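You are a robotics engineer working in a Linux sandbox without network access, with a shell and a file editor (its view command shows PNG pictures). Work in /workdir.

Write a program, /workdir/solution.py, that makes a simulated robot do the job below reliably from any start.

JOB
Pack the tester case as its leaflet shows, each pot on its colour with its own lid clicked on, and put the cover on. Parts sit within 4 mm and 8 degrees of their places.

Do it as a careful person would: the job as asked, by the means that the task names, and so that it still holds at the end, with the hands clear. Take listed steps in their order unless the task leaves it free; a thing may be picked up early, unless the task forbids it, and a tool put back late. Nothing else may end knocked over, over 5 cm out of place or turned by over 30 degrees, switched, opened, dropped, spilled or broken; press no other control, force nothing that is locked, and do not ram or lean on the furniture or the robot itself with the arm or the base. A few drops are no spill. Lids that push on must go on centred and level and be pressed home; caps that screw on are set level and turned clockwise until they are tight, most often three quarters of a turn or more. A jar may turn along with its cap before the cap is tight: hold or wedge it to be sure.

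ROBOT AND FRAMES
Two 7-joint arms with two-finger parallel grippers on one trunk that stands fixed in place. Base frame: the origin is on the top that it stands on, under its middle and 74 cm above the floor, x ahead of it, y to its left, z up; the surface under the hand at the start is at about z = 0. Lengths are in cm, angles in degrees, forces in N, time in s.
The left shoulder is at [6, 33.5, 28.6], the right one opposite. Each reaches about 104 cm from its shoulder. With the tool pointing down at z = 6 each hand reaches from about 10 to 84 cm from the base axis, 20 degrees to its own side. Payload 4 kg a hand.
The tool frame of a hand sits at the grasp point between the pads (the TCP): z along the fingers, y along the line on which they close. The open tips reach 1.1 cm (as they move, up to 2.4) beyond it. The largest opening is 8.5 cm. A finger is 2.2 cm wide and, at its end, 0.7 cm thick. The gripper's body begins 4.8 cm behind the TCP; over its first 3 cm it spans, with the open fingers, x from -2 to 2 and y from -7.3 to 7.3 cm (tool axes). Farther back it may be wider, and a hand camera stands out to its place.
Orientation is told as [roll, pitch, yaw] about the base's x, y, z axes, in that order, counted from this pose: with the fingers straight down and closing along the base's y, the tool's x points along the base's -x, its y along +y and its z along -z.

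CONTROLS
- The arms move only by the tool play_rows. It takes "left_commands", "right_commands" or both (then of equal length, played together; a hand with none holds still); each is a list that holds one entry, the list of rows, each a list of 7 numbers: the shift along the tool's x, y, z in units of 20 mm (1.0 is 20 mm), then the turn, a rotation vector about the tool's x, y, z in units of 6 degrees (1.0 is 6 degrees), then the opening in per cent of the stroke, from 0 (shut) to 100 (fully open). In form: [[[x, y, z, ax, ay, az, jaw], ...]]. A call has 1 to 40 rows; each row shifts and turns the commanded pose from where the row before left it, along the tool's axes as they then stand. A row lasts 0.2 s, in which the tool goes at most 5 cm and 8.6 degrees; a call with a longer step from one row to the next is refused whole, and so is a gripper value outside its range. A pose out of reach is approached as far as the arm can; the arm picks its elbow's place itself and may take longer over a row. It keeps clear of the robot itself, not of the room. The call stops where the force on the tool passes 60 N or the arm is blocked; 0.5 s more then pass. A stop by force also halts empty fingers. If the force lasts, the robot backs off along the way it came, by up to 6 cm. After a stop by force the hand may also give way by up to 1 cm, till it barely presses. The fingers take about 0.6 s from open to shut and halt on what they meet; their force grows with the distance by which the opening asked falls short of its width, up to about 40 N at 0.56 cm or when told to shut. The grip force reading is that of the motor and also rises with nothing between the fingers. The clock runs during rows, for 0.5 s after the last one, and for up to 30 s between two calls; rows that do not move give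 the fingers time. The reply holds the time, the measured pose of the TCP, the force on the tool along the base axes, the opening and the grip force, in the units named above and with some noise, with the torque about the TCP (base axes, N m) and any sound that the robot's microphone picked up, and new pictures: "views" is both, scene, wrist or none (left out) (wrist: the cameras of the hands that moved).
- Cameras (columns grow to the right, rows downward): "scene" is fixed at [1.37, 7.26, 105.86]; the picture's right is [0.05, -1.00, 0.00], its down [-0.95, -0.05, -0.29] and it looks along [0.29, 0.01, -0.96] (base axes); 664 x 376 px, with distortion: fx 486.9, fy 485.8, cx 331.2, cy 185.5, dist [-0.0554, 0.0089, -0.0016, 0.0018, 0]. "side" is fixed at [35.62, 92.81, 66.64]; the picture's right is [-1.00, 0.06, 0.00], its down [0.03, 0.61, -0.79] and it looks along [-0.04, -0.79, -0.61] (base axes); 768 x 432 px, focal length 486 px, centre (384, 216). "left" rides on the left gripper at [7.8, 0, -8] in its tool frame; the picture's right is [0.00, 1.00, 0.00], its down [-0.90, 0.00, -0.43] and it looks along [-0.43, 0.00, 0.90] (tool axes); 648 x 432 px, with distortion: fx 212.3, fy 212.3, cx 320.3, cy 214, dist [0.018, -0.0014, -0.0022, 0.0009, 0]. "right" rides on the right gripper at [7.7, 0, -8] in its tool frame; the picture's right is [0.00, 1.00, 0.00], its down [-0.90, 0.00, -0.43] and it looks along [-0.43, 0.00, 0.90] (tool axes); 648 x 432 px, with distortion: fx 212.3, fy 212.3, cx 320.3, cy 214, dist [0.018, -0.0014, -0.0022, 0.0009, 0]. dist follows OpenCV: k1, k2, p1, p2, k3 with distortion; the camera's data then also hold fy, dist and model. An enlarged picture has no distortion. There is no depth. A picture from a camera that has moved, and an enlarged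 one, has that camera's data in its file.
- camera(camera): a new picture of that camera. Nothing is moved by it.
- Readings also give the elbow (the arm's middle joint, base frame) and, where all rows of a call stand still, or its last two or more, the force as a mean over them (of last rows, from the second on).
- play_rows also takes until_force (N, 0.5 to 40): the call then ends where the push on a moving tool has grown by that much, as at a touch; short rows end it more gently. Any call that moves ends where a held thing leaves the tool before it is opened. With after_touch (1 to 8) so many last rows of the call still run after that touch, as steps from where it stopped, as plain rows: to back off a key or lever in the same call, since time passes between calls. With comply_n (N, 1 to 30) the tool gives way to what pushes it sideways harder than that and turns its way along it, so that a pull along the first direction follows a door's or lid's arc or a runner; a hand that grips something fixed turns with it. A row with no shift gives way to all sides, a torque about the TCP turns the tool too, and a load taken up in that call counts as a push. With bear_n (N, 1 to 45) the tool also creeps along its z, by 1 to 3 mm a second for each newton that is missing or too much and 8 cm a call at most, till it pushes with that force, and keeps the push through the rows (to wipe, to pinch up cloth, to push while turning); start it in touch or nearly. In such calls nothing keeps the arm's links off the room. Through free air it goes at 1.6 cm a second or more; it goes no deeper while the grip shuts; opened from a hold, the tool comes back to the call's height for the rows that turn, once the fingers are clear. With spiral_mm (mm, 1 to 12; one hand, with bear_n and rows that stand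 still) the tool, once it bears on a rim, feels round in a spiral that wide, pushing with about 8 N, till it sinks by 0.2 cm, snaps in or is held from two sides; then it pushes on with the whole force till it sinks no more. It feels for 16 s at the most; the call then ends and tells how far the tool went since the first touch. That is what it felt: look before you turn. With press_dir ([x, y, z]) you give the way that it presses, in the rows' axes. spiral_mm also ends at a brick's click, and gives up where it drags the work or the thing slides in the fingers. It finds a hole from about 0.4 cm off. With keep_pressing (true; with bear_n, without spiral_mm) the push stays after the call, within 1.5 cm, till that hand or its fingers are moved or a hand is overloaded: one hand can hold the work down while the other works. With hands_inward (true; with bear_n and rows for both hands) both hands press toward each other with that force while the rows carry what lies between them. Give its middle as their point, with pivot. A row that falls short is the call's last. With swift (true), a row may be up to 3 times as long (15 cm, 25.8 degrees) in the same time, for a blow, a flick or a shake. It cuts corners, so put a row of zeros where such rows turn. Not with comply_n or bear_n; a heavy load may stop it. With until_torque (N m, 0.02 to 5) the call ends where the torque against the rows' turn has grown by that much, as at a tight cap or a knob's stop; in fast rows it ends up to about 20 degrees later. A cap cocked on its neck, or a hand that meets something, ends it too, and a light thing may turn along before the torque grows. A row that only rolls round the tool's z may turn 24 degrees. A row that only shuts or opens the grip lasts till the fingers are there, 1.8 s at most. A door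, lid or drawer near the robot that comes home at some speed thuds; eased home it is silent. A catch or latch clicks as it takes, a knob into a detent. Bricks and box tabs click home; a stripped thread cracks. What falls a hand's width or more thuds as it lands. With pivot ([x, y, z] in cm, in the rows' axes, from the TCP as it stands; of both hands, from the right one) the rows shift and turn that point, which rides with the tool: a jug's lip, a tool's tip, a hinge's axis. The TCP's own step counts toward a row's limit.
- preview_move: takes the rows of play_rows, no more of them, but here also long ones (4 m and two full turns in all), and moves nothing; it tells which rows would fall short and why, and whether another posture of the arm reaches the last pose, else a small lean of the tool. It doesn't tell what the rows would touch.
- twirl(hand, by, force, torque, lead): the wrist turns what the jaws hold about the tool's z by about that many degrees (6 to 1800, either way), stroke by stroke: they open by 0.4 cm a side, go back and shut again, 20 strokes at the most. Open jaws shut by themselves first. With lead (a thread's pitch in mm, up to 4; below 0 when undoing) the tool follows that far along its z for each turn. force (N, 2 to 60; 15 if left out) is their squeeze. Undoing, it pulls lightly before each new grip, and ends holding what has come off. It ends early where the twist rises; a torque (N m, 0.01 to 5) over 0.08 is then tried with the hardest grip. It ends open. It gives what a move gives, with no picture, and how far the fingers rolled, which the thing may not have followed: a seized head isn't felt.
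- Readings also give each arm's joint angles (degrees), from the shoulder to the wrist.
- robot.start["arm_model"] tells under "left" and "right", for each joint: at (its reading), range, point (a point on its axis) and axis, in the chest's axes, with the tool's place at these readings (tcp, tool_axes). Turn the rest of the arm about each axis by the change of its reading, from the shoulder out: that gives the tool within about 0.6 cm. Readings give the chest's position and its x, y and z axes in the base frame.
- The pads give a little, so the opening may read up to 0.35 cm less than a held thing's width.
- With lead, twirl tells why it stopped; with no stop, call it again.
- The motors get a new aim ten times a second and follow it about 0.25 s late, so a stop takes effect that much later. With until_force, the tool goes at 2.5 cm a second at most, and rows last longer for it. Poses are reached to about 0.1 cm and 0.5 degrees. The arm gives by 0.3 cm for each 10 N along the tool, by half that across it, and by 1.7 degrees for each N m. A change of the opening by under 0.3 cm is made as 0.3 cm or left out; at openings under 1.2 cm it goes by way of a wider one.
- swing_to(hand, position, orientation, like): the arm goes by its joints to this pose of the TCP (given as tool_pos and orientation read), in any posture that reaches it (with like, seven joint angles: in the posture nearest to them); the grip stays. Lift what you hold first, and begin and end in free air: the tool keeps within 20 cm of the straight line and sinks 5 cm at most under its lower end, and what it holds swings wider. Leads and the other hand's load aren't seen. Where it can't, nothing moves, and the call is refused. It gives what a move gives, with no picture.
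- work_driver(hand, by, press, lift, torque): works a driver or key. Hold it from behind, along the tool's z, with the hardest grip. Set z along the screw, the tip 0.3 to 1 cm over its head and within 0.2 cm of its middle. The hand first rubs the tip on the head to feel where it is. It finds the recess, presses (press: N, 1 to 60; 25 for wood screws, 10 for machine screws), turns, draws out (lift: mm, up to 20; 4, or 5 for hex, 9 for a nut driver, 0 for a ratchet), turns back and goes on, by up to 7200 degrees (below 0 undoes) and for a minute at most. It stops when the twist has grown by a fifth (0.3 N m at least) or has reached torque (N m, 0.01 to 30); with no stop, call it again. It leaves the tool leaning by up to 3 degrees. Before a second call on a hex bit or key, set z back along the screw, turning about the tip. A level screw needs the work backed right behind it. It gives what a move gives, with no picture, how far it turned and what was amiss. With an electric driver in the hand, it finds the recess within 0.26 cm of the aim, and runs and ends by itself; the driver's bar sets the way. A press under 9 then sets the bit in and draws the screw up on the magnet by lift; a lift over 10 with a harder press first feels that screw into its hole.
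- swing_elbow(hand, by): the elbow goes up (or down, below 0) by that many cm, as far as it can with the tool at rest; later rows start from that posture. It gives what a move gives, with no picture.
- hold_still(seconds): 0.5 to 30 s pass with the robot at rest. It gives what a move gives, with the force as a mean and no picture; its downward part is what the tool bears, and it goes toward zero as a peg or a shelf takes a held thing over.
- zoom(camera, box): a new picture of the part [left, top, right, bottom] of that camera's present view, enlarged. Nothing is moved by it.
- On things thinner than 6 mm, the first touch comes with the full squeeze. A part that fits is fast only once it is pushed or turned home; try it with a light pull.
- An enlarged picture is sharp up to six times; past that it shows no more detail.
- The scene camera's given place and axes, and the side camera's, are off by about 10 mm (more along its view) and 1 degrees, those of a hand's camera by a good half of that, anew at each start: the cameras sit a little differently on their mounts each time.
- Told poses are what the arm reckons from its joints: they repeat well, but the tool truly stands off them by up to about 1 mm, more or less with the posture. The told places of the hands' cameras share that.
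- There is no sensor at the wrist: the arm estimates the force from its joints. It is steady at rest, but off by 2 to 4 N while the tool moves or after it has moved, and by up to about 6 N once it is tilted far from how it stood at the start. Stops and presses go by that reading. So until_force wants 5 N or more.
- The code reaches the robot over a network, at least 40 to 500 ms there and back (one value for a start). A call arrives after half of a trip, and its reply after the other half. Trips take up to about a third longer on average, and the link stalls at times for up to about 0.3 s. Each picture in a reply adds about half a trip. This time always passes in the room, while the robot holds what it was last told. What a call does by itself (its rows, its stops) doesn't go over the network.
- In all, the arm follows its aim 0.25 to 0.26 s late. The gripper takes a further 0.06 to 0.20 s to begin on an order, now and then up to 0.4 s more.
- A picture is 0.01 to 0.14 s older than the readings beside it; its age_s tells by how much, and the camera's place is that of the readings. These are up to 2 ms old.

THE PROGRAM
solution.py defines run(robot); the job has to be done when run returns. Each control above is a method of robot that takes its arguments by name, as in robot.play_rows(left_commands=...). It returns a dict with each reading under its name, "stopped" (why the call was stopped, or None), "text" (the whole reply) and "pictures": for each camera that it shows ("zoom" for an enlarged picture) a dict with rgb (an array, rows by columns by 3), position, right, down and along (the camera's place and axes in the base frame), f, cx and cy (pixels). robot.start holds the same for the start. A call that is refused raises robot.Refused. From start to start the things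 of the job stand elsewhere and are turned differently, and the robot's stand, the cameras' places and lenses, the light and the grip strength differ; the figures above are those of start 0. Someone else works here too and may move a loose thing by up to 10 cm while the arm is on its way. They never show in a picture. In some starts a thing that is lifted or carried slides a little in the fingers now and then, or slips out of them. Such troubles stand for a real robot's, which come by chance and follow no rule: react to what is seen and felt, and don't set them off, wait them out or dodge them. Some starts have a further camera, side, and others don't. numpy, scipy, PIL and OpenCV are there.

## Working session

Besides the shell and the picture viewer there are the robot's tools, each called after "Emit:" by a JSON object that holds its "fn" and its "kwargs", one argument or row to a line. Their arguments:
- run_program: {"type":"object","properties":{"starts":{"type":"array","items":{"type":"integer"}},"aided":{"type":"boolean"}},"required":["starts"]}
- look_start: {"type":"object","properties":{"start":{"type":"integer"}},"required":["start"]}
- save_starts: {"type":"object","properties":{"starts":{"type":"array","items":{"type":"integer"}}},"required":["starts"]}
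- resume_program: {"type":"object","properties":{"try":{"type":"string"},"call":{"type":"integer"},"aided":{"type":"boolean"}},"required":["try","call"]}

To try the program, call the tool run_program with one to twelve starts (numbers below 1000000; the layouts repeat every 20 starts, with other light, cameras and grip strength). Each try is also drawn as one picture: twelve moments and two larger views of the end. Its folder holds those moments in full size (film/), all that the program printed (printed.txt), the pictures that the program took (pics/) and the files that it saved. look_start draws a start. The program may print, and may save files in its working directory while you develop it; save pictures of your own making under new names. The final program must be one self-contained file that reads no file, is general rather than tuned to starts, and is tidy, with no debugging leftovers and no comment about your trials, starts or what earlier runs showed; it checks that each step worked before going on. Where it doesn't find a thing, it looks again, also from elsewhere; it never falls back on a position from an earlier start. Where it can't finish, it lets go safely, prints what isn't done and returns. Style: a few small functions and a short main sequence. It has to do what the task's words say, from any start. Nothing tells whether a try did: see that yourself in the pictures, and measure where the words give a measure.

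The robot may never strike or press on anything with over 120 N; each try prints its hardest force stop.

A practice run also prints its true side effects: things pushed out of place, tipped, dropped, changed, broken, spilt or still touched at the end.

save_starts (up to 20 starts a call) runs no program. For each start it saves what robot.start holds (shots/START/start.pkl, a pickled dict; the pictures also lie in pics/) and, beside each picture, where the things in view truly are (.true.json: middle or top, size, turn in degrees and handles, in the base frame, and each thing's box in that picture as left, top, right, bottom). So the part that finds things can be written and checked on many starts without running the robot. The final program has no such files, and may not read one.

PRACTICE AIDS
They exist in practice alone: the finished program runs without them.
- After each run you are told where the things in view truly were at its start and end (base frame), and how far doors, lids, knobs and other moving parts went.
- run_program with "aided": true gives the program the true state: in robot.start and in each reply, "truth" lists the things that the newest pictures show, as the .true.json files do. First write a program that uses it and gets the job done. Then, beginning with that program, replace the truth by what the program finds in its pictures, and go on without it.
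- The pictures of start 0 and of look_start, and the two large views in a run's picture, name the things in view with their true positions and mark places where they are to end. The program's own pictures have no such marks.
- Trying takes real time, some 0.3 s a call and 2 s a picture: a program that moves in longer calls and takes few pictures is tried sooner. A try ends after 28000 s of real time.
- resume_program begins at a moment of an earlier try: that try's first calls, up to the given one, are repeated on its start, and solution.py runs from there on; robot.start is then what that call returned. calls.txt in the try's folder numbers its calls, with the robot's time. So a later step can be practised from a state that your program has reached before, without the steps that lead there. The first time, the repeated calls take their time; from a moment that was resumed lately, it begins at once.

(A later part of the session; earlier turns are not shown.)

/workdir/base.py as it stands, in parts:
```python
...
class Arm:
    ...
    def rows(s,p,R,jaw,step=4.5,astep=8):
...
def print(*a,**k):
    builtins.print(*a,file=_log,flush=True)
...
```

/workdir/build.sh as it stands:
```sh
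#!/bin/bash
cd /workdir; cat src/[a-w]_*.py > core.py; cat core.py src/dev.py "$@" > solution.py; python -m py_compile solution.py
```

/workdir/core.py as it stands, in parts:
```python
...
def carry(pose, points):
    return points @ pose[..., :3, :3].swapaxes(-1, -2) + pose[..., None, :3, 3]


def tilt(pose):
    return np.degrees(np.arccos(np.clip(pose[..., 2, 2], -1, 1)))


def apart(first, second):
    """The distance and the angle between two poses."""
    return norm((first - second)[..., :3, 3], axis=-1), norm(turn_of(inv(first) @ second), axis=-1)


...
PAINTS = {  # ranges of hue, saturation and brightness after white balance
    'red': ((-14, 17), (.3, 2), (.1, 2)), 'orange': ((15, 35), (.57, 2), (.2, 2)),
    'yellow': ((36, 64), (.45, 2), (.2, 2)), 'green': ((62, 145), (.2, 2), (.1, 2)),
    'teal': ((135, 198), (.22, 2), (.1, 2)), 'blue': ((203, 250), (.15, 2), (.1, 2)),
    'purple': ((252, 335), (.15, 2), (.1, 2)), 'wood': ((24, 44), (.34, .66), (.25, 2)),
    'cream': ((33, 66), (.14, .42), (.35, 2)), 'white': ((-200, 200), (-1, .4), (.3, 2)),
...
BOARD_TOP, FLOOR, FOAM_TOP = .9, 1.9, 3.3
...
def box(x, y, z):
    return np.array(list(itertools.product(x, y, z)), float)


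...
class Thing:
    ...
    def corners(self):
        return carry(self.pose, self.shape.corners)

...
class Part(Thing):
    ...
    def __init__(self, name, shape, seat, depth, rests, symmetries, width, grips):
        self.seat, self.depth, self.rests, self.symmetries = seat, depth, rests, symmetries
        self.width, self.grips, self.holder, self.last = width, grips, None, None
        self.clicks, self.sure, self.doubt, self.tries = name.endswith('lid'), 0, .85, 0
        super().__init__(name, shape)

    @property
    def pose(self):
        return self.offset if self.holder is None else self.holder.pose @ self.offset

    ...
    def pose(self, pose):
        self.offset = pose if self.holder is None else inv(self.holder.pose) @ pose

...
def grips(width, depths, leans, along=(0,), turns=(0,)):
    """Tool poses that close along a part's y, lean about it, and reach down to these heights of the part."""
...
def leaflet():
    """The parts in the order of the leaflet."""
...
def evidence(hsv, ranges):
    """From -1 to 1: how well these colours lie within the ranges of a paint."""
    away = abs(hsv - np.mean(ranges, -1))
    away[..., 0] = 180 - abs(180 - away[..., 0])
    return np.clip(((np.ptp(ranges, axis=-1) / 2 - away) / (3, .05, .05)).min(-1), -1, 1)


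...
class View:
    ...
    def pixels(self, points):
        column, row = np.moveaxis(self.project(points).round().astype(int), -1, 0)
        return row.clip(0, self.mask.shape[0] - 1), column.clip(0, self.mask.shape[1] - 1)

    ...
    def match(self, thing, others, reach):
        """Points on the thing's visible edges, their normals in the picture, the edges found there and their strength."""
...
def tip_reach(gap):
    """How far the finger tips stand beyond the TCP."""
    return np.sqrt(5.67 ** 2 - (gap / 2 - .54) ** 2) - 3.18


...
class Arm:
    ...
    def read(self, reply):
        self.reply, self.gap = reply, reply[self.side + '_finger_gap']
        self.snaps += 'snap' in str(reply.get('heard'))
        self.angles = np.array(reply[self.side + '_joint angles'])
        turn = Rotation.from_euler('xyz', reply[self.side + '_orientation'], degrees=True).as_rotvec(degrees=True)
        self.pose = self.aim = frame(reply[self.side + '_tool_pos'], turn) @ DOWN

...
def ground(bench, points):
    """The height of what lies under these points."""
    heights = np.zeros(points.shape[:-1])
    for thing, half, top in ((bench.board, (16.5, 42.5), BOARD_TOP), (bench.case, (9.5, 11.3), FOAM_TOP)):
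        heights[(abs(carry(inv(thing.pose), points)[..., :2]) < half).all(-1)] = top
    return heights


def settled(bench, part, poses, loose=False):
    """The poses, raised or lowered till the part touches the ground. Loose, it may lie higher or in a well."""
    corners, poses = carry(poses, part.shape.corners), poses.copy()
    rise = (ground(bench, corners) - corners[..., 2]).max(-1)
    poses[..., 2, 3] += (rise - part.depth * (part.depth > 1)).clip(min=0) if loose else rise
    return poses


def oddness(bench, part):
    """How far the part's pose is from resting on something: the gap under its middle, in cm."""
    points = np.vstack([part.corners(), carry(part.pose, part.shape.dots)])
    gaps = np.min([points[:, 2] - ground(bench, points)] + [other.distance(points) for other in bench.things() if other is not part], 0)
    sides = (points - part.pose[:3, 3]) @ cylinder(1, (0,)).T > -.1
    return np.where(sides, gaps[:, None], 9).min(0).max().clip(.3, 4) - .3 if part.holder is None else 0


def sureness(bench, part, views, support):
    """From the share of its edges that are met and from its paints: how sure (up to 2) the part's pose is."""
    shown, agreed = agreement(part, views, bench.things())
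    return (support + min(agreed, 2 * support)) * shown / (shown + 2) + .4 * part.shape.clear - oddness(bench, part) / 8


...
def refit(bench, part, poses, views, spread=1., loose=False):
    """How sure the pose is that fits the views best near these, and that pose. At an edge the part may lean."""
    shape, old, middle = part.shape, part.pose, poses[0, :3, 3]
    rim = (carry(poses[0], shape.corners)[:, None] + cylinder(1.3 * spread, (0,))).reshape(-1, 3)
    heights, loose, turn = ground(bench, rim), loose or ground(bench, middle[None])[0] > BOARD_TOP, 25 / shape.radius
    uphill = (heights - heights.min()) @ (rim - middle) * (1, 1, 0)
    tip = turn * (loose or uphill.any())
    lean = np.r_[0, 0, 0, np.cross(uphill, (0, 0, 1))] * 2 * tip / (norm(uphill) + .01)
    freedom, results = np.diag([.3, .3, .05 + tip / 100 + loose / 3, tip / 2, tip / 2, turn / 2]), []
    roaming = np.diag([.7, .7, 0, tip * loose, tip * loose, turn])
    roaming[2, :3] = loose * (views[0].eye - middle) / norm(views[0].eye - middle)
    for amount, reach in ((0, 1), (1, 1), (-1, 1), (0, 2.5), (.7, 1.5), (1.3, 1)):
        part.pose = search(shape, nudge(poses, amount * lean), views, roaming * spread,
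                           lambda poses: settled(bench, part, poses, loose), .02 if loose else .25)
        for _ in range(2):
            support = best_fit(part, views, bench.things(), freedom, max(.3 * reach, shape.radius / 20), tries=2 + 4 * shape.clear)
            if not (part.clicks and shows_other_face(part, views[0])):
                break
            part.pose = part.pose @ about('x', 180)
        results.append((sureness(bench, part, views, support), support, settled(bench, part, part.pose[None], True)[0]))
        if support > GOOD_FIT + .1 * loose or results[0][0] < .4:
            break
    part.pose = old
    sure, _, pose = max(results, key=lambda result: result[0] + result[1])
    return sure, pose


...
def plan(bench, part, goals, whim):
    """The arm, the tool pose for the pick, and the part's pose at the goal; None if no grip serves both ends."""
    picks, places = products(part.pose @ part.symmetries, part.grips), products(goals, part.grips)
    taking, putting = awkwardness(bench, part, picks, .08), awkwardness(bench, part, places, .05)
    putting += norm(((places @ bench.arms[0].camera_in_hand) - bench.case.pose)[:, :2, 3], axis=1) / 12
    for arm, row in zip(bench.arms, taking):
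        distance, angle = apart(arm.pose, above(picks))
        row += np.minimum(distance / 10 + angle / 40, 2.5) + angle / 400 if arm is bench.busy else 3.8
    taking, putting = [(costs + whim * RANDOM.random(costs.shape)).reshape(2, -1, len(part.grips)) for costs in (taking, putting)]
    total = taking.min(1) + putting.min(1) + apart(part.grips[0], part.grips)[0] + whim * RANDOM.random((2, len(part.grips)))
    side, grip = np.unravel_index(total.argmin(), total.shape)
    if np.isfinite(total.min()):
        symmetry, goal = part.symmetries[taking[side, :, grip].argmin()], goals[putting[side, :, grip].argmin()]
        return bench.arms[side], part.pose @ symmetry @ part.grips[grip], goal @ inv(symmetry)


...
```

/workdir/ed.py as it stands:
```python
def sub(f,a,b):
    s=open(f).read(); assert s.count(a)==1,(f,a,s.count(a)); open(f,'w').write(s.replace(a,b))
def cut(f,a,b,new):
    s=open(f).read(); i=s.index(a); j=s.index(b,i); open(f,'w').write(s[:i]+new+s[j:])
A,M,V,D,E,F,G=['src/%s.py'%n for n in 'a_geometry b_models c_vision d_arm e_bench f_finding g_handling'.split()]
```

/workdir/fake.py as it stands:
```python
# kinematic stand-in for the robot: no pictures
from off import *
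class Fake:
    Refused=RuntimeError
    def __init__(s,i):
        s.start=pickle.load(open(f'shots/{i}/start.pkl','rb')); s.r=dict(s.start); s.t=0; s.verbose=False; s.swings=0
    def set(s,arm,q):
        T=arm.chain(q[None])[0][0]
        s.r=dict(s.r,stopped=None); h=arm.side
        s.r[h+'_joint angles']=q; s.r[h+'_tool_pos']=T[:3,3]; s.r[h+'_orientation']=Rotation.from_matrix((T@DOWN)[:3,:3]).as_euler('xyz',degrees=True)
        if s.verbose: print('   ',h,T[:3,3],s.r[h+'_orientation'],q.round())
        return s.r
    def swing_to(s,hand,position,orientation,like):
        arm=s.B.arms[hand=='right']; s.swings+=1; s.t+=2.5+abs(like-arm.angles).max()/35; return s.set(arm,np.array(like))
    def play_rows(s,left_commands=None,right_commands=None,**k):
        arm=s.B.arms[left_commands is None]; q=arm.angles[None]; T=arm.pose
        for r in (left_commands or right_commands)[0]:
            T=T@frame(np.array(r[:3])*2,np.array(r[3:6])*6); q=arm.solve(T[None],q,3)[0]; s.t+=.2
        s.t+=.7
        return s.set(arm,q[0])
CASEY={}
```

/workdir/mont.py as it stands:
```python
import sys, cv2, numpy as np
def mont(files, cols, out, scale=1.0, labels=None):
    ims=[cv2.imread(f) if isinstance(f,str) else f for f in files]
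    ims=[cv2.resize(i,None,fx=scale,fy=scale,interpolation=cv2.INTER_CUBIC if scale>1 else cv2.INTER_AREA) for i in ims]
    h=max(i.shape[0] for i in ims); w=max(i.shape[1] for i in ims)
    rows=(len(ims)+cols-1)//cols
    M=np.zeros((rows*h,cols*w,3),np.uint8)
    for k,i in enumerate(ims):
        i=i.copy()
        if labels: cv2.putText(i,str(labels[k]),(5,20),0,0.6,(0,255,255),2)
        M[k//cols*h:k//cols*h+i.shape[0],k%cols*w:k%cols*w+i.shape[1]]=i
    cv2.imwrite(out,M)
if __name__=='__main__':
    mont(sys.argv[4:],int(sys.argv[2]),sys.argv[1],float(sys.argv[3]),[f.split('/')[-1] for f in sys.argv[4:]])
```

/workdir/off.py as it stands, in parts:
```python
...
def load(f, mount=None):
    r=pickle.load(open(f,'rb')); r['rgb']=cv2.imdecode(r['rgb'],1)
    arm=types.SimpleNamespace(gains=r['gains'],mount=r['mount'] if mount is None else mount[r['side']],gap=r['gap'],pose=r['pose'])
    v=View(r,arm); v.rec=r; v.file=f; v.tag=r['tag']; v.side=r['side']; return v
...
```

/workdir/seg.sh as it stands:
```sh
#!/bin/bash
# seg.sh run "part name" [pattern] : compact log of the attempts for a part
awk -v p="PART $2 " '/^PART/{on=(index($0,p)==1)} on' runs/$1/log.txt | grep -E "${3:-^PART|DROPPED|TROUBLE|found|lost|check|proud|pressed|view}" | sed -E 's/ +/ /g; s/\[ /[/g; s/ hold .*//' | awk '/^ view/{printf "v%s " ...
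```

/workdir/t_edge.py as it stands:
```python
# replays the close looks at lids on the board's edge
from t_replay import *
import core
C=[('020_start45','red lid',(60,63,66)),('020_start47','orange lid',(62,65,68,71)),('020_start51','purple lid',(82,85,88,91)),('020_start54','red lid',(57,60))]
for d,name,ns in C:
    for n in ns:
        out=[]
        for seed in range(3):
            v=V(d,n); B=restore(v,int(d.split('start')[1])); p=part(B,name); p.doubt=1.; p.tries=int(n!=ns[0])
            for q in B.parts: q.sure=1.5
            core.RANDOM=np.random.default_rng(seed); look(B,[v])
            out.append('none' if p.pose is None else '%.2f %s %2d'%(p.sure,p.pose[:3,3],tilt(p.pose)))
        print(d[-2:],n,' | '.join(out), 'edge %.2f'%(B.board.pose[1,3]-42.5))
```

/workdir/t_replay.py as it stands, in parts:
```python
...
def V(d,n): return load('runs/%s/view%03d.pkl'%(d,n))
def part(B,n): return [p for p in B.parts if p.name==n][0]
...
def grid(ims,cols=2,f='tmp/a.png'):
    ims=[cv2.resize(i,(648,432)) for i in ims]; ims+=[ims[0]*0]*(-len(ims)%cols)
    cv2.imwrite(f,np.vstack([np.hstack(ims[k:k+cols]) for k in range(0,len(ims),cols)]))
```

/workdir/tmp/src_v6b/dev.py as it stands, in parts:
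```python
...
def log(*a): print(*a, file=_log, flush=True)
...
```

```bash
cd /workdir && export OMP_NUM_THREADS=1 OPENBLAS_NUM_THREADS=1 && python - <<'E'
from ed import *
sub(F,"((bench.board, (16.5, 42.5), BOARD_TOP), (bench.case, (9.5, 11.3), FOAM_TOP))","((bench.board, (16.25, 42.25), BOARD_TOP), (bench.case, (9.3, 11.1), FOAM_TOP))")
sub(F,'''    """How far the part's pose is from resting on something: the gap under its middle, in cm."""
''','''    """How far the part's pose is from rest: the gap under its middle in cm, and more if it leans steeply."""
''')
sub(F,'''    return np.where(sides, gaps[:, None], 9).min(0).max().clip(.3, 4) - .3 if part.holder is None else 0
''','''    gap, lean = np.where(sides, gaps[:, None], 9).min(0).max(), abs((tilt(part.pose) + 45) % 90 - 45)
    return np.clip(gap - .3, 0, 3.7) + np.clip(lean / 10 - 2.5, 0, .6) if part.holder is None else 0
''')
sub(F,'''        results.append((sureness(bench, part, views, support), support, settled(bench, part, part.pose[None], True)[0]))
''','''        fitted, part.pose = part.pose, settled(bench, part, part.pose[None], loose)[0]
        results.append((sureness(bench, part, views, support) - max(apart(fitted, part.pose)[0] - .25, 0) / 2, support, part.pose))
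''')
sub(M,'''        self.width, self.grips, self.holder, self.last = width, grips, None, None
''','''        self.width, self.grips, self.holder, self.last = width, grips, None, None
        bites = shape.corners[:, 2].max() + carry(grips, np.array([[0, 0, tip_reach(width)]]))[:, 0, 2] * np.sign(grips[:, 2, 2])
        self.grip_costs = apart(grips[0], grips)[0] + 12 * np.exp(-bites / .3)
''')
sub(G,"apart(part.grips[0], part.grips)[0] + whim","part.grip_costs + whim")
E
./build.sh; python - <<'E'
from off import *
for p in leaflet()[5:]: print(p.name,p.grip_costs.round(1))
E
python t_edge.py
```

```text
purple pot [0.  0.4 0.4 0.7 0.7 1.3 1.3 1.9 1.9 2.7 2.7 3.3 3.3]
red lid [ 0.5  1.4  1.4  3.   3.   7.9  7.9  1.4  3.   3.   6.2  6.2 16.8 16.8  1.1  1.1  4.5  5.2  5.2  6.6  6.6 11.  11.   5.4  6.9  6.9 10.  10.  20.  20.   4.5  4.5]
orange lid [ 0.5  1.4  1.4  3.   3.   7.9  7.9  1.4  3.   3.   6.2  6.2 16.8 16.8  1.1  1.1  4.5  5.2  5.2  6.6  6.6 11.  11.   5.4  6.9  6.9 10.  10.  20.  20.   4.5  4.5]
yellow lid [ 0.5  1.4  1.4  3.   3.   7.9  7.9  1.4  3.   3.   6.2  6.2 16.8 16.8  1.1  1.1  4.5  5.2  5.2  6.6  6.6 11.  11.   5.4  6.9  6.9 10.  10.  20.  20.   4.5  4.5]
green lid [ 0.5  1.4  1.4  3.   3.   7.9  7.9  1.4  3.   3.   6.2  6.2 16.8 16.8  1.1  1.1  4.5  5.2  5.2  6.6  6.6 11.  11.   5.4  6.9  6.9 10.  10.  20.  20.   4.5  4.5]
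blue lid [ 0.5  1.4  1.4  3.   3.   7.9  7.9  1.4  3.   3.   6.2  6.2 16.8 16.8  1.1  1.1  4.5  5.2  5.2  6.6  6.6 11.  11.   5.4  6.9  6.9 10.  10.  20.  20.   4.5  4.5]
purple lid [ 0.5  1.4  1.4  3.   3.   7.9  7.9  1.4  3.   3.   6.2  6.2 16.8 16.8  1.1  1.1  4.5  5.2  5.2  6.6  6.6 11.  11.   5.4  6.9  6.9 10.  10.  20.  20.   4.5  4.5]
roller [0.  0.4 0.4 0.7 0.7 1.2 1.2 1.8 1.8 2.8 2.8]
roller [0.  0.4 0.4 0.7 0.7 1.2 1.2 1.8 1.8 2.8 2.8]
swatch book [0.4 0.4 1.4 1.4 1.4 1.4 1.1 1.1 2.  1.5 1.5 2.  1.1 1.1 1.5 2.  2.  1.5 2.3 2.3 3.3 2.2 2.2 3.3 2.3 2.3 2.2 3.3 3.3 2.2 1.5 1.5 2.2 2.2 2.2 2.2 3.1 3.1 3.9 3.4 3.4 3.9 3.1 3.1 3.4 3.9 3.9 3.4 6.3
 6.3 7.1 6.2 6.2 7.1 6.3 6.3 6.2 7.1 7.1 6.2]
brush [0.5 0.5 1.5 1.5 1.4 1.4 2.3 1.8 1.4 1.4 1.8 2.3 2.9 2.9 3.9 2.8 2.9 2.9 2.8 3.9 1.  1.  1.8 1.8 2.2 2.2 3.  2.5 2.2 2.2 2.5 3.  4.5 4.5 5.4 4.4 4.5 4.5 4.4 5.4]
brush [0.5 0.5 1.5 1.5 1.4 1.4 2.3 1.8 1.4 1.4 1.8 2.3 2.9 2.9 3.9 2.8 2.9 2.9 2.8 3.9 1.  1.  1.8 1.8 2.2 2.2 3.  2.5 2.2 2.2 2.5 3.  4.5 4.5 5.4 4.4 4.5 4.5 4.4 5.4]
cover [0.  0.5 0.5 0.9 0.9 1.6 1.6]
45 60 1.87 [ 39.67 -28.12   1.17] 18 | 1.86 [ 39.67 -28.12   1.18] 18 | 1.86 [ 39.67 -28.12   1.16] 18 edge -27.16
45 63 1.86 [ 40.36 -28.64   1.11] 14 | 1.83 [ 40.39 -28.66   1.13] 17 | 1.87 [ 40.37 -28.65   1.08] 15 edge -27.16
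45 66 1.82 [ 40.3  -28.8    1.09] 15 | 1.81 [ 40.29 -28.81   1.24] 14 | 1.81 [ 40.33 -28.73   1.18]  9 edge -27.16
47 62 1.80 [ 49.   -27.65   1.37] 26 | 1.81 [ 49.   -27.67   1.31] 23 | 1.81 [ 49.   -27.65   1.37] 25 edge -27.22
47 65 1.83 [ 47.68 -28.34   1.31] 15 | 1.82 [ 47.67 -28.33   1.3 ] 20 | 1.81 [ 47.69 -28.34   1.18] 17 edge -27.22
47 68 1.83 [ 47.75 -29.13   1.31] 23 | 1.78 [ 47.7  -29.12   1.37] 26 | 1.81 [ 47.71 -29.15   1.21] 12 edge -27.22
47 71 1.82 [ 49.31 -29.31   0.76]  1 | 1.82 [ 49.29 -29.28   0.82]  3 | 1.83 [ 49.34 -29.35   0.69]  2 edge -27.22
51 82 1.72 [ 39.03 -33.51   1.1 ] 15 | 1.75 [ 39.03 -33.5    1.09] 15 | 1.74 [ 39.03 -33.52   1.11] 16 edge -32.14
51 85 1.70 [ 39.04 -33.49   1.25]  8 | 1.70 [ 39.08 -33.5    1.25] 14 | 1.70 [ 39.05 -33.49   1.2 ] 10 edge -32.14
51 88 1.45 [ 38.55 -34.73   0.7 ]  2 | 1.43 [ 38.55 -34.72   0.71]  3 | 1.46 [ 38.55 -34.72   0.67]  2 edge -32.14
51 91 1.69 [ 38.51 -34.73   0.73]  4 | 1.68 [ 38.51 -34.74   0.69]  2 | 1.69 [ 38.51 -34.73   0.69]  2 edge -32.14
54 57 1.82 [ 45.88 -38.21   1.13] 17 | 1.85 [ 45.88 -38.2    1.16] 18 | 1.86 [ 45.88 -38.21   1.13] 17 edge -37.17
54 60 1.84 [ 45.9  -38.37   1.12] 16 | 1.88 [ 45.91 -38.36   1.33] 17 | 1.88 [ 45.92 -38.35   1.38] 16 edge -37.17
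```

```bash
cd /workdir && python - <<'E'
import cv2,numpy as np
a=cv2.imread('start0/pics/000_side.png'); b=cv2.imread('shots/14/pics/000_scene.png'); c=cv2.imread('runs/020_start54/film.png')
print(a.shape,b.shape,c.shape)
b=cv2.resize(b,(768,435))
cv2.imwrite('tmp/a.png',np.vstack([a,b]))
E
ls runs/020_start54/film
```

```text
(432, 768, 3) (376, 664, 3) (1000, 1280, 3)
00_0s.png
01_29s.png
02_71s.png
03_95s.png
04_151s.png
05_217s.png
06_278s.png
07_386s.png
08_479s.png
09_594s.png
10_814s.png
11_902s.png
```

View /workdir/tmp/a.png

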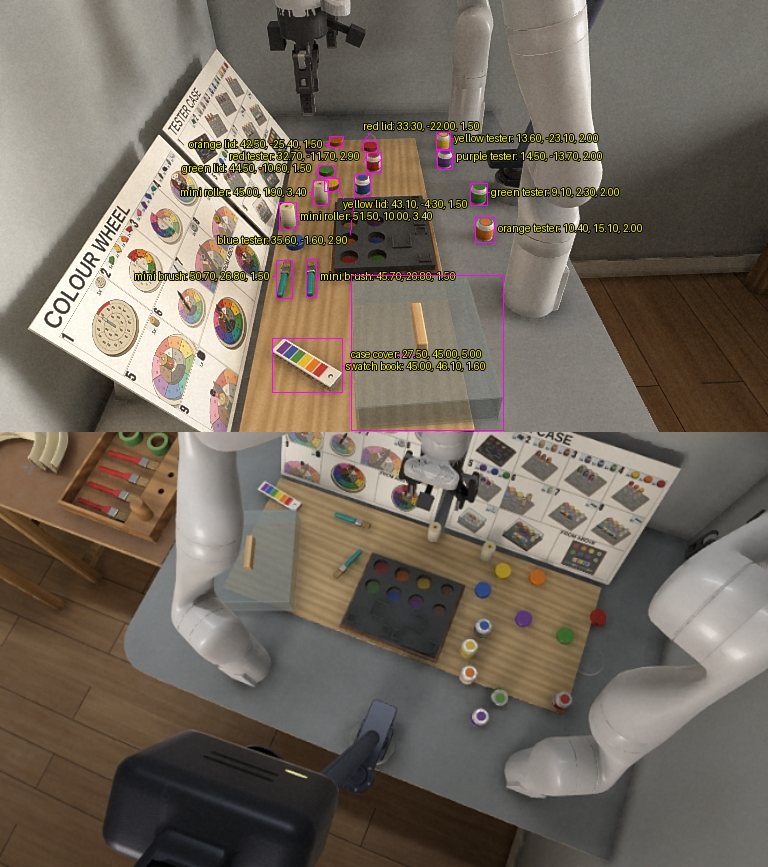

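View /workdir/runs/020_start54/film.png

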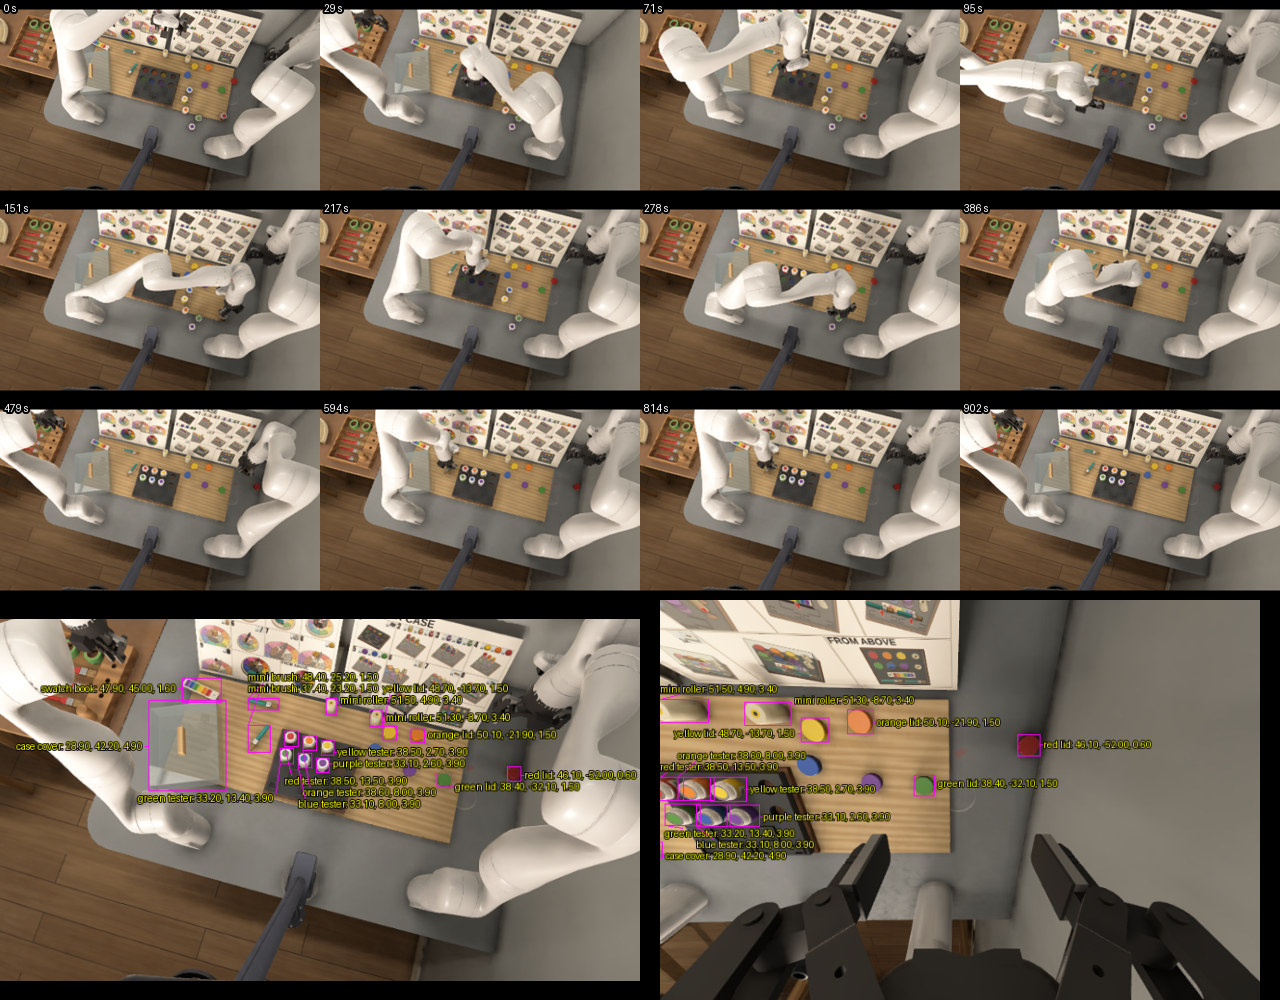

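```bash
cd /workdir && for r in runs/01[789]_*; do echo "== $r: drops $(grep -c DROPPED $r/log.txt) $(grep FAILED $r/log.txt | tr '\n' ' ')"; grep -E "^PART|TROUBLE" $r/log.txt | awk '/^PART/{p=$2" "$3} /TROUBLE/&&!/injected/{print "   " p " :: " substr($0,9,40)}' | sed -E 's/ [0-9]+ ::/ ::/' | sort | uniq -c | awk '$1>1'; done; cat runs/019_start34/printed.txt | tail; cat runs/020_start49/printed.txt | tail -3
```

```text
== runs/017_start23: drops 0 
      4    roller :: it is not to be seen
== runs/017_start27: drops 0 
== runs/017_start35: drops 0 
== runs/017_start38: drops 0 
      2    orange pot :: it is not to be seen
      5    orange pot :: the right hand has no free way
== runs/017_start39: drops 0 
== runs/017_start46: drops 0 
== runs/018_start28: drops 0 
== runs/018_start29: drops 0 
== runs/018_start30: drops 0 
== runs/018_start36: drops 0 
      7    green lid :: no grip gets at it
== runs/018_start58: drops 0 
== runs/018_start59: drops 0 
== runs/019_start33: drops 8 
      2    orange pot :: the right hand has no free way
== runs/019_start34: drops 12 FAILED roller 
      6    roller :: it is no longer there
== runs/019_start37: drops 10 FAILED green lid 
      2    orange pot :: it is not to be seen
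== runs/019_start40: drops 10 FAILED blue pot FAILED purple pot FAILED brush 
      6    blue lid :: no grip gets at it
      6    brush :: no grip gets at it
      2    swatch book :: it is no longer there
== runs/019_start41: drops 9 FAILED red lid 
      2    cover :: it is no longer there
      2    purple lid :: the fingers did not close on it
== runs/019_start42: drops 9 FAILED roller FAILED roller FAILED brush FAILED brush 
     12    brush :: no grip gets at it
     12    roller :: no grip gets at it
roller: it is no longer there
roller: it is no longer there
roller: it is no longer there
roller: it is no longer there
swatch book: injected slip
swatch book: the fingers did not close on it
brush: injected slip
brush: injected slip
brush: no grip gets at it
failed ['roller'] tries [2, 2, 2, 2, 1, 2, 2, 1, 2, 3, 4, 3, 2, 7, 5, 2, 3, 1]
swatch book: it is not to be seen
swatch book: it is not to be seen
Not done: swatch book, brush, brush, cover
```

View /workdir/runs/020_start49/film.png

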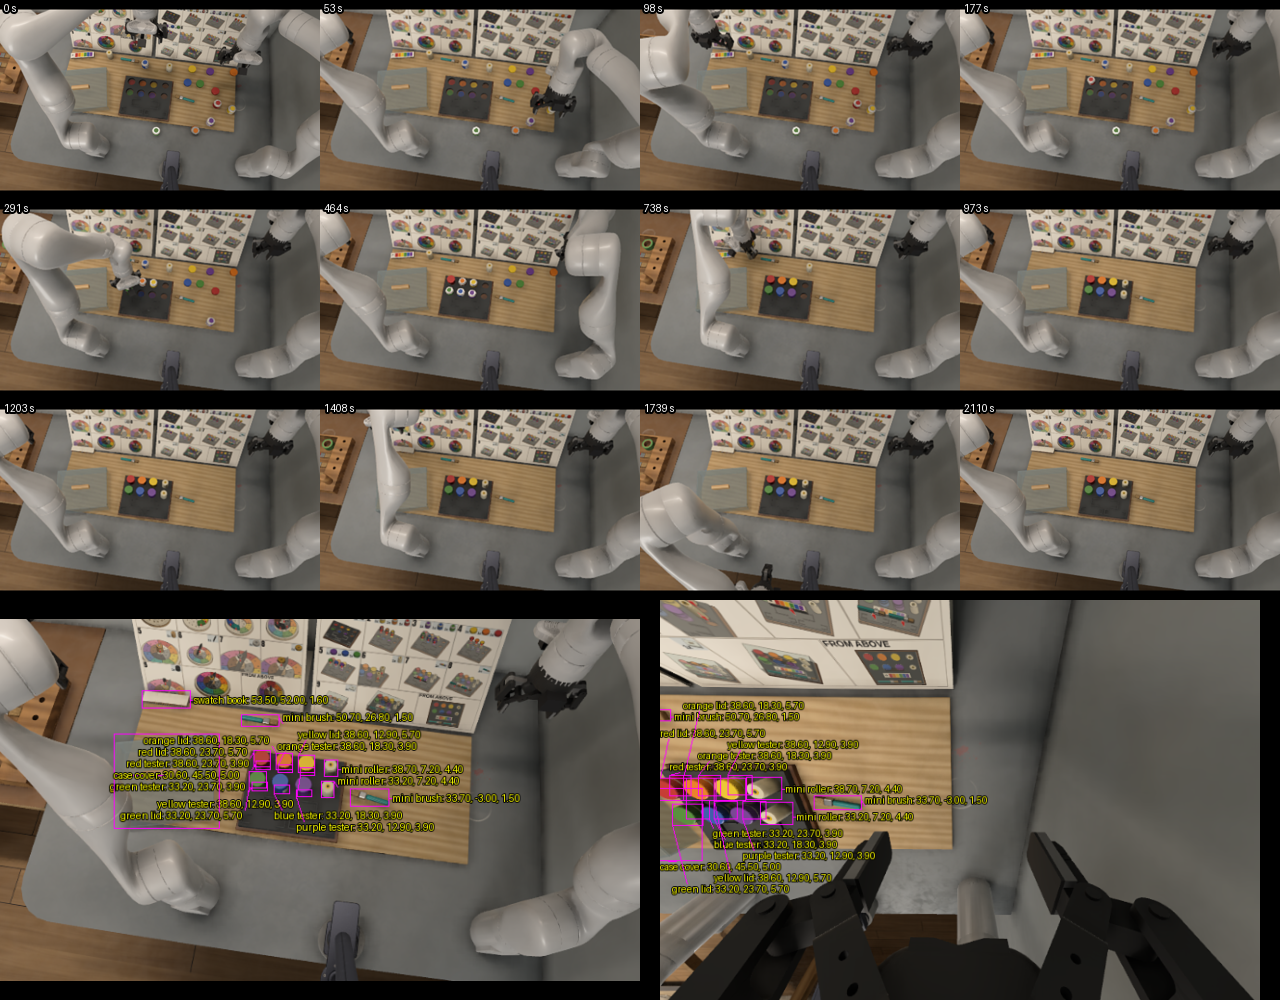

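```bash
cd /workdir && export OMP_NUM_THREADS=1 && ./seg.sh 020_start49 "swatch book" "^PART|play|swing|found|TROUBLE|sight|view" | cut -c1-170 | head -22; grep -n "" runs/020_start49/calls.txt | sed -n '1,3p;370,375p'
```

```text
PART swatch book 0 [50.32 51.39 1.68 0.28 -0.85 101.58]
 [335] 791.8 swing l n=0 [50.25, 51.4, 13.36] [0.2, 0.6, -78.6] F [-1.8, -0.1, 0.9] gap 3.53 
 [336] 793.0 play_ l n=2 [50.34, 51.21, 13.19] [0.7, 0.7, -78.3] F [-0.2, -0.5, -0.4] gap 6.05 
v99  found swatch book 1.78 [50.31 51.31 1.68] tilt 1.0 moved 0.08 
 [338] 795.1 play_ l n=2 [50.32, 51.33, 13.09] [-0.1, -0.6, -78.3] F [-0.3, -0.2, -0.4] gap 4.44 
 [339] 799.4 play_ l n=7 {'until_force': 8} [50.34, 51.33, 4.07] [-0.2, -0.6, -78.8] F [-0.6, -0.1, 1.5] gap 4.44 
 [340] 801.2 play_ l n=1 [50.36, 51.32, 4.11] [-0.1, -0.6, -78.8] F [0.0, -0.1, 1.4] gap 3.01 
 [341] 802.8 play_ l n=4 [50.33, 51.29, 14.56] [0.0, -0.6, -78.8] F [-0.2, -0.2, 1.2] gap 0.0 stopped in row 4 (left hand): the held thing l
TROUBLE the left hand did not get through: stopped in row 4 (left hand): the held thing left the tool; the commanded pose is now the measure
 [342] 804.1 play_ l n=1 [50.34, 51.29, 14.55] [-0.1, -0.6, -78.8] F [-0.5, 0.1, 1.6] gap 0.59 
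PART swatch book 1 None
 [343] 810.1 swing l n=0 [48.32, 51.2, 19.45] [0.0, 0.0, -179.8] F [0.4, -0.4, 0.7] gap 0.59 
 [344] 811.3 play_ l n=2 [48.33, 51.17, 19.41] [0.0, -0.1, 179.7] F [0.0, 0.4, 1.1] gap 8.47 
v100 v101  [347] 817.9 swing l n=0 [49.56, 53.11, 19.42] [0.0, -0.1, 110.1] F [-0.9, -0.5, 0.8] gap 8.47 
 [348] 819.0 play_ l n=2 [49.46, 53.07, 19.4] [0.0, -0.1, 110.1] F [-0.8, -0.2, -0.5] gap 8.47 
v102 v103  [351] 824.4 swing l n=0 [39.25, 65.24, 30.03] [0.2, -0.2, -179.9] F [0.0, 0.0, 0.0] gap 8.47 
 [352] 825.6 play_ l n=2 [39.27, 65.24, 29.97] [-0.3, 0.2, 180.0] F [0.6, 0.2, -0.1] gap 8.47 
 [353] 828.1 swing r n=0 [39.66, -11.76, 28.24] [0.0, 0.0, 180.0] F [1.5, 0.5, 0.4] gap 0.0 
 [354] 829.9 play_ r n=2 [39.69, -11.79, 28.25] [-0.1, 0.0, 180.0] F [1.6, 0.3, 0.4] gap 8.47 
v104 v105  [357] 834.3 swing r n=0 [21.41, -17.0, 26.89] [0.2, -20.0, -180.0] F [0.4, 1.3, 0.6] gap 8.47 
 [358] 835.5 play_ r n=2 [21.4, -17.03, 26.93] [-0.3, -20.2, -179.8] F [0.0, 1.0, 0.7] gap 8.47 
v106 v107  [361] 840.1 swing r n=0 [45.33, -28.81, 29.95] [0.0, 0.0, 179.9] F [0.9, 0.9, 0.3] gap 8.47 
1:1 10.1 s swing_to
2:2 11.4 s play_rows
3:3 11.7 s camera
370:370 857.5 s camera
371:371 857.9 s zoom
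372:372 863.1 s swing_to
373:373 864.3 s play_rows
374:374 864.6 s camera
375:375 865.0 s zoom
```

```bash
cd /workdir && export OMP_NUM_THREADS=1 && python - <<'E'
from t_replay import *
vs=[V('020_start49',n) for n in (99,100,101,103)]
grid([img(v) for v in vs])
v=vs[2]
for name,p in dict(swatch=[53.5,52,2.3],leaflet=[56.3,52,3],table=[50,62,0],wood=[48,52,.9]).items():
    at=v.pixels(np.array([p],float)); print(name,v.hsv[at],v.rgb[at])
print(v.rec['belief']['board'][:3,3])
E
```

```text
swatch [[36.65  0.19  1.07]] [[1.07 0.99 0.87]]
leaflet [[38.56  0.44  0.83]] [[0.83 0.7  0.46]]
table [[37.06  0.09  0.69]] [[0.69 0.66 0.62]]
wood [[32.75  0.44  0.91]] [[0.91 0.73 0.51]]
[37.28 15.26  0.  ]
```

View /workdir/tmp/a.png

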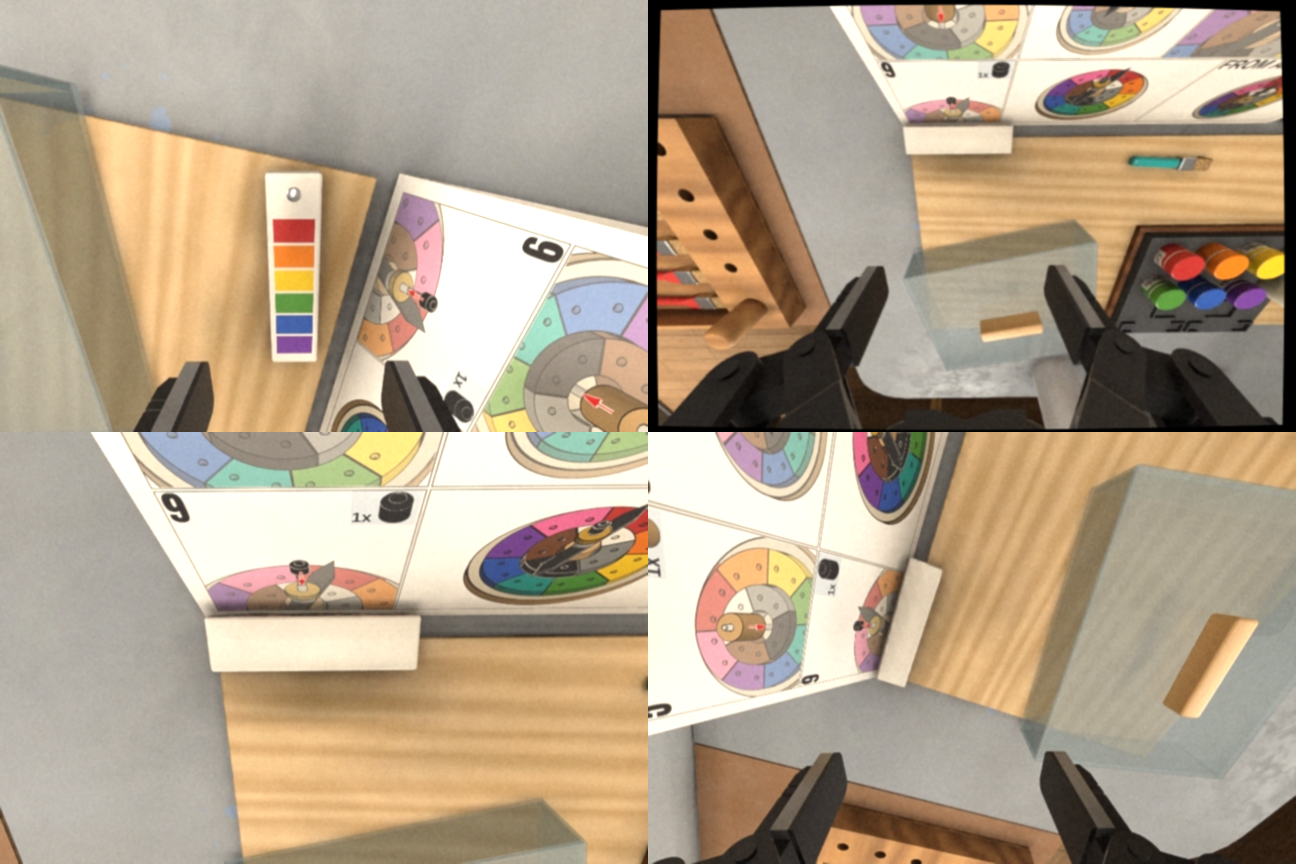

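```bash
cd /workdir && export OMP_NUM_THREADS=1 && cat > t_paper.py <<'E'
from t_replay import *
for d in sorted(glob.glob('runs/020_*')+glob.glob('runs/018_*')):
    d=d[5:]; rows=[]
    for f in sorted(glob.glob('runs/%s/view*.pkl'%d)):
        r=pickle.load(open(f,'rb'))
        if r['tag']=='start' or not r['belief']: continue
        P=r['belief']['parts'][14]; pose=P[0] if P[0] is not None else P[2]
        if pose is None or P[1] is not None: continue
        if norm(np.array(r['position'])-pose[:3,3])>40: continue
        v=load(f); pts=carry(pose,box((4,5.6),(-1,1),(.7,))); at=v.pixels(pts)
        if not v.mask[at].all(): continue
        wood=np.median(v.hsv[evidence(v.hsv,PAINTS['wood'])*v.mask>0],0)
        tb=carry(r['belief']['board'],box((-20,-10,0,10),(-46,46),(0,))); a2=v.pixels(tb); ok=v.mask[a2]>0
        rows.append('%s S%.2f V%.2f w%.2f t%.2f'%(v.side[0],*np.median(v.hsv[at],0)[1:],wood[2],np.median(v.hsv[a2][ok,2]) if ok.any() else 0))
    print(d,' | '.join(rows[::max(1,len(rows)//4)][:5]))
E
python t_paper.py
```

```text
018_start28 r S0.19 V1.17 w0.84 t0.60 | r S0.19 V1.17 w0.81 t0.45 | l S0.18 V1.12 w0.80 t0.64 | l S0.19 V1.05 w0.77 t0.74 | l S0.14 V0.90 w0.74 t0.00
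018_start29 l S0.16 V0.97 w0.82 t0.72 | l S0.15 V1.04 w0.98 t0.00
018_start30 r S0.21 V1.00 w0.73 t0.61 | r S0.20 V1.02 w0.76 t0.63 | r S0.23 V0.97 w0.71 t0.60 | l S0.16 V1.06 w0.79 t0.00 | l S0.14 V1.34 w0.87 t0.00
018_start36 l S0.16 V1.08 w0.81 t0.65 | l S0.16 V1.13 w0.84 t0.68 | l S0.16 V1.21 w0.89 t0.72
018_start58 l S0.15 V1.13 w0.79 t0.63 | l S0.13 V1.18 w0.89 t0.00
018_start59 r S0.14 V1.10 w0.86 t0.65 | r S0.15 V1.09 w0.85 t0.65 | r S0.14 V1.04 w0.81 t0.61 | l S0.20 V0.82 w0.69 t0.00 | l S0.19 V0.81 w0.81 t0.00
020_start43 r S0.21 V1.21 w0.87 t0.68 | l S0.22 V0.89 w0.77 t0.00 | l S0.45 V0.82 w0.80 t0.65 | l S0.21 V0.96 w0.76 t0.00 | l S0.22 V0.83 w0.65 t0.00
020_start44 l S0.16 V0.83 w0.63 t0.46 | l S0.13 V1.15 w0.79 t0.00
020_start45 l S0.17 V1.00 w0.75 t0.41 | l S0.16 V1.19 w0.87 t0.00
020_start47 l S0.18 V0.99 w0.79 t0.70 | l S0.16 V1.04 w0.97 t0.00
020_start48 r S0.21 V1.13 w0.75 t0.00 | l S0.16 V0.99 w0.79 t0.80 | l S0.16 V1.13 w0.80 t0.69 | l S0.06 V0.89 w0.90 t0.73 | l S0.16 V1.20 w0.80 t0.69
020_start49 l S0.18 V1.04 w0.88 t0.77 | l S0.08 V0.74 w0.85 t0.77 | l S0.08 V0.80 w0.94 t0.77 | l S0.08 V0.79 w0.89 t0.75 | l S0.45 V0.98 w0.89 t0.77
020_start50 l S0.23 V1.17 w0.90 t0.67 | l S0.16 V1.08 w0.81 t0.00 | l S0.42 V0.93 w0.84 t0.71 | l S0.42 V0.90 w0.84 t0.69 | l S0.16 V1.20 w0.90 t0.00
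020_start51 r S0.14 V0.70 w0.70 t0.00 | r S0.13 V0.77 w0.74 t0.00 | r S0.14 V0.88 w0.73 t0.60 | l S0.13 V1.00 w0.79 t0.00
020_start52 r S0.16 V1.20 w0.87 t0.75 | l S0.18 V1.11 w0.97 t0.00 | l S0.16 V1.24 w1.09 t0.00
020_start53 
020_start54 l S0.10 V1.20 w0.92 t0.72 | l S0.09 V1.20 w0.93 t0.72 | l S0.09 V1.20 w0.93 t0.68 | l S0.08 V1.20 w0.94 t0.73 | l S0.12 V1.15 w0.86 t0.67
020_start55 r S0.25 V1.07 w0.81 t0.58 | r S0.25 V1.03 w0.77 t0.54 | r S0.23 V1.03 w0.78 t0.56 | r S0.23 V1.10 w0.82 t0.58 | r S0.23 V1.12 w0.83 t0.60
```

```bash
cd /workdir && python - <<'E'
import glob,re,os,numpy as np
for f in sorted(glob.glob('runs/*/log.txt')):
    L=open(f).read().split('\n'); part=None; grip=None; prev=None
    for i,l in enumerate(L):
        if l.startswith('PART'): part=l[5:].split('[')[0]
        m=re.match(r'  \[(\d+)\] ([\d.]+) (\w+) (\w) n=(\d+) .*?\[([-\d., ]+)\] \[([-\d., ]+)\] F .* gap ([\d.]+)',l)
        if not m: continue
        pos=np.array(eval(m[6])); t=float(m[2])
        if m[5]=='1' and float(m[8])>1: grip=(t,pos)
        if 'held thing' in l and grip and 'DROPPED' not in ' '.join(L[i:i+3]):
            nxt=[x for x in L[i:i+40] if x.startswith('   found '+' '.join(part.split()[:-1]))]
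            print(f.split('/')[1],part,m[3],'dt %.1f'%(t-grip[0]),'xy %.1f z %.1f'%(np.linalg.norm((pos-grip[1])[:2]),(pos-grip[1])[2]),'|',nxt[0][8:90] if nxt else '')
E
```

```text
013_start22 swatch book 0  play_ dt 1.2 xy 0.1 z 6.9 |  swatch book 1.8 [43.08 40.24  1.55] tilt 6.0 moved 6.91 TRUE-err [-0.22 -0.06 -0.
017_start35 green lid 0  play_ dt 1.6 xy 0.1 z 6.9 |  green lid 1.85 [ 33.36 -37.07   1.55] tilt 0.0 moved 11.83 TRUE-err [0.06 0.03 0.
018_start36 green lid 0  swing dt 3.7 xy 33.4 z 6.9 |  green lid 1.92 [35.74 10.81  4.21] tilt 3.0 moved 5.49 TRUE-err [-0.06 -0.09  0.3
019_start34 roller 0  play_ dt 14.6 xy 7.7 z 6.7 |  roller 1.38 [ 45.29 -13.95   3.47] tilt 0.0 moved 6.80 TRUE-err [-0.01  0.05  0.0
019_start34 swatch book 2  play_ dt 27.4 xy 12.0 z 0.9 |  swatch book 1.83 [43.97 19.86  1.9 ] tilt 7.0 moved 1.00 TRUE-err [-0.13  0.06  0
019_start40 red lid 0  swing dt 3.7 xy 3.1 z 7.0 |  red lid 1.86 [ 36.3  -23.67   1.53] tilt 0.0 moved 8.04 TRUE-err [-0.1  -0.07  0.
019_start40 green lid 2  swing dt 11.8 xy 22.3 z 9.5 |  green lid 1.81 [43.01 29.71  1.5 ] tilt 180.0 moved 15.24 TRUE-err [-0.09  0.01  
020_start43 swatch book 0  play_ dt 1.5 xy 0.0 z 6.9 |  swatch book 1.64 [48.09 40.28  1.6 ] tilt 0.0 moved 6.92 
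020_start44 blue lid 0  swing dt 3.3 xy 7.8 z 10.1 |  blue lid 1.86 [39.01  2.02  2.14] tilt 11.0 moved 9.53 
020_start44 purple lid 0  swing dt 7.4 xy 17.7 z 6.7 |  purple lid 1.84 [44.99 -7.97  1.8 ] tilt 9.0 moved 6.97 
020_start48 green pot 0  play_ dt 1.3 xy 0.0 z 11.3 |  green pot 1.5 [ 9.99 -2.81  2.1 ] tilt 0.0 moved 11.44 
020_start48 blue pot 0  swing dt 3.6 xy 15.4 z 6.8 |  blue pot 1.51 [35.05  5.6   5.41] tilt 0.0 moved 4.41 
020_start49 swatch book 0  play_ dt 1.6 xy 0.0 z 10.4 | 
020_start50 blue pot 0  play_ dt 1.5 xy 0.1 z 6.8 |  blue pot 1.46 [ 36.59 -10.61   2.66] tilt 91.0 moved 8.49 
020_start50 swatch book 0  play_ dt 1.5 xy 0.1 z 6.9 |  swatch book 1.73 [48.56 35.3   1.63] tilt 0.0 moved 6.92 
020_start54 red lid 1 None swing dt 3.9 xy 0.7 z 10.9 | 
```

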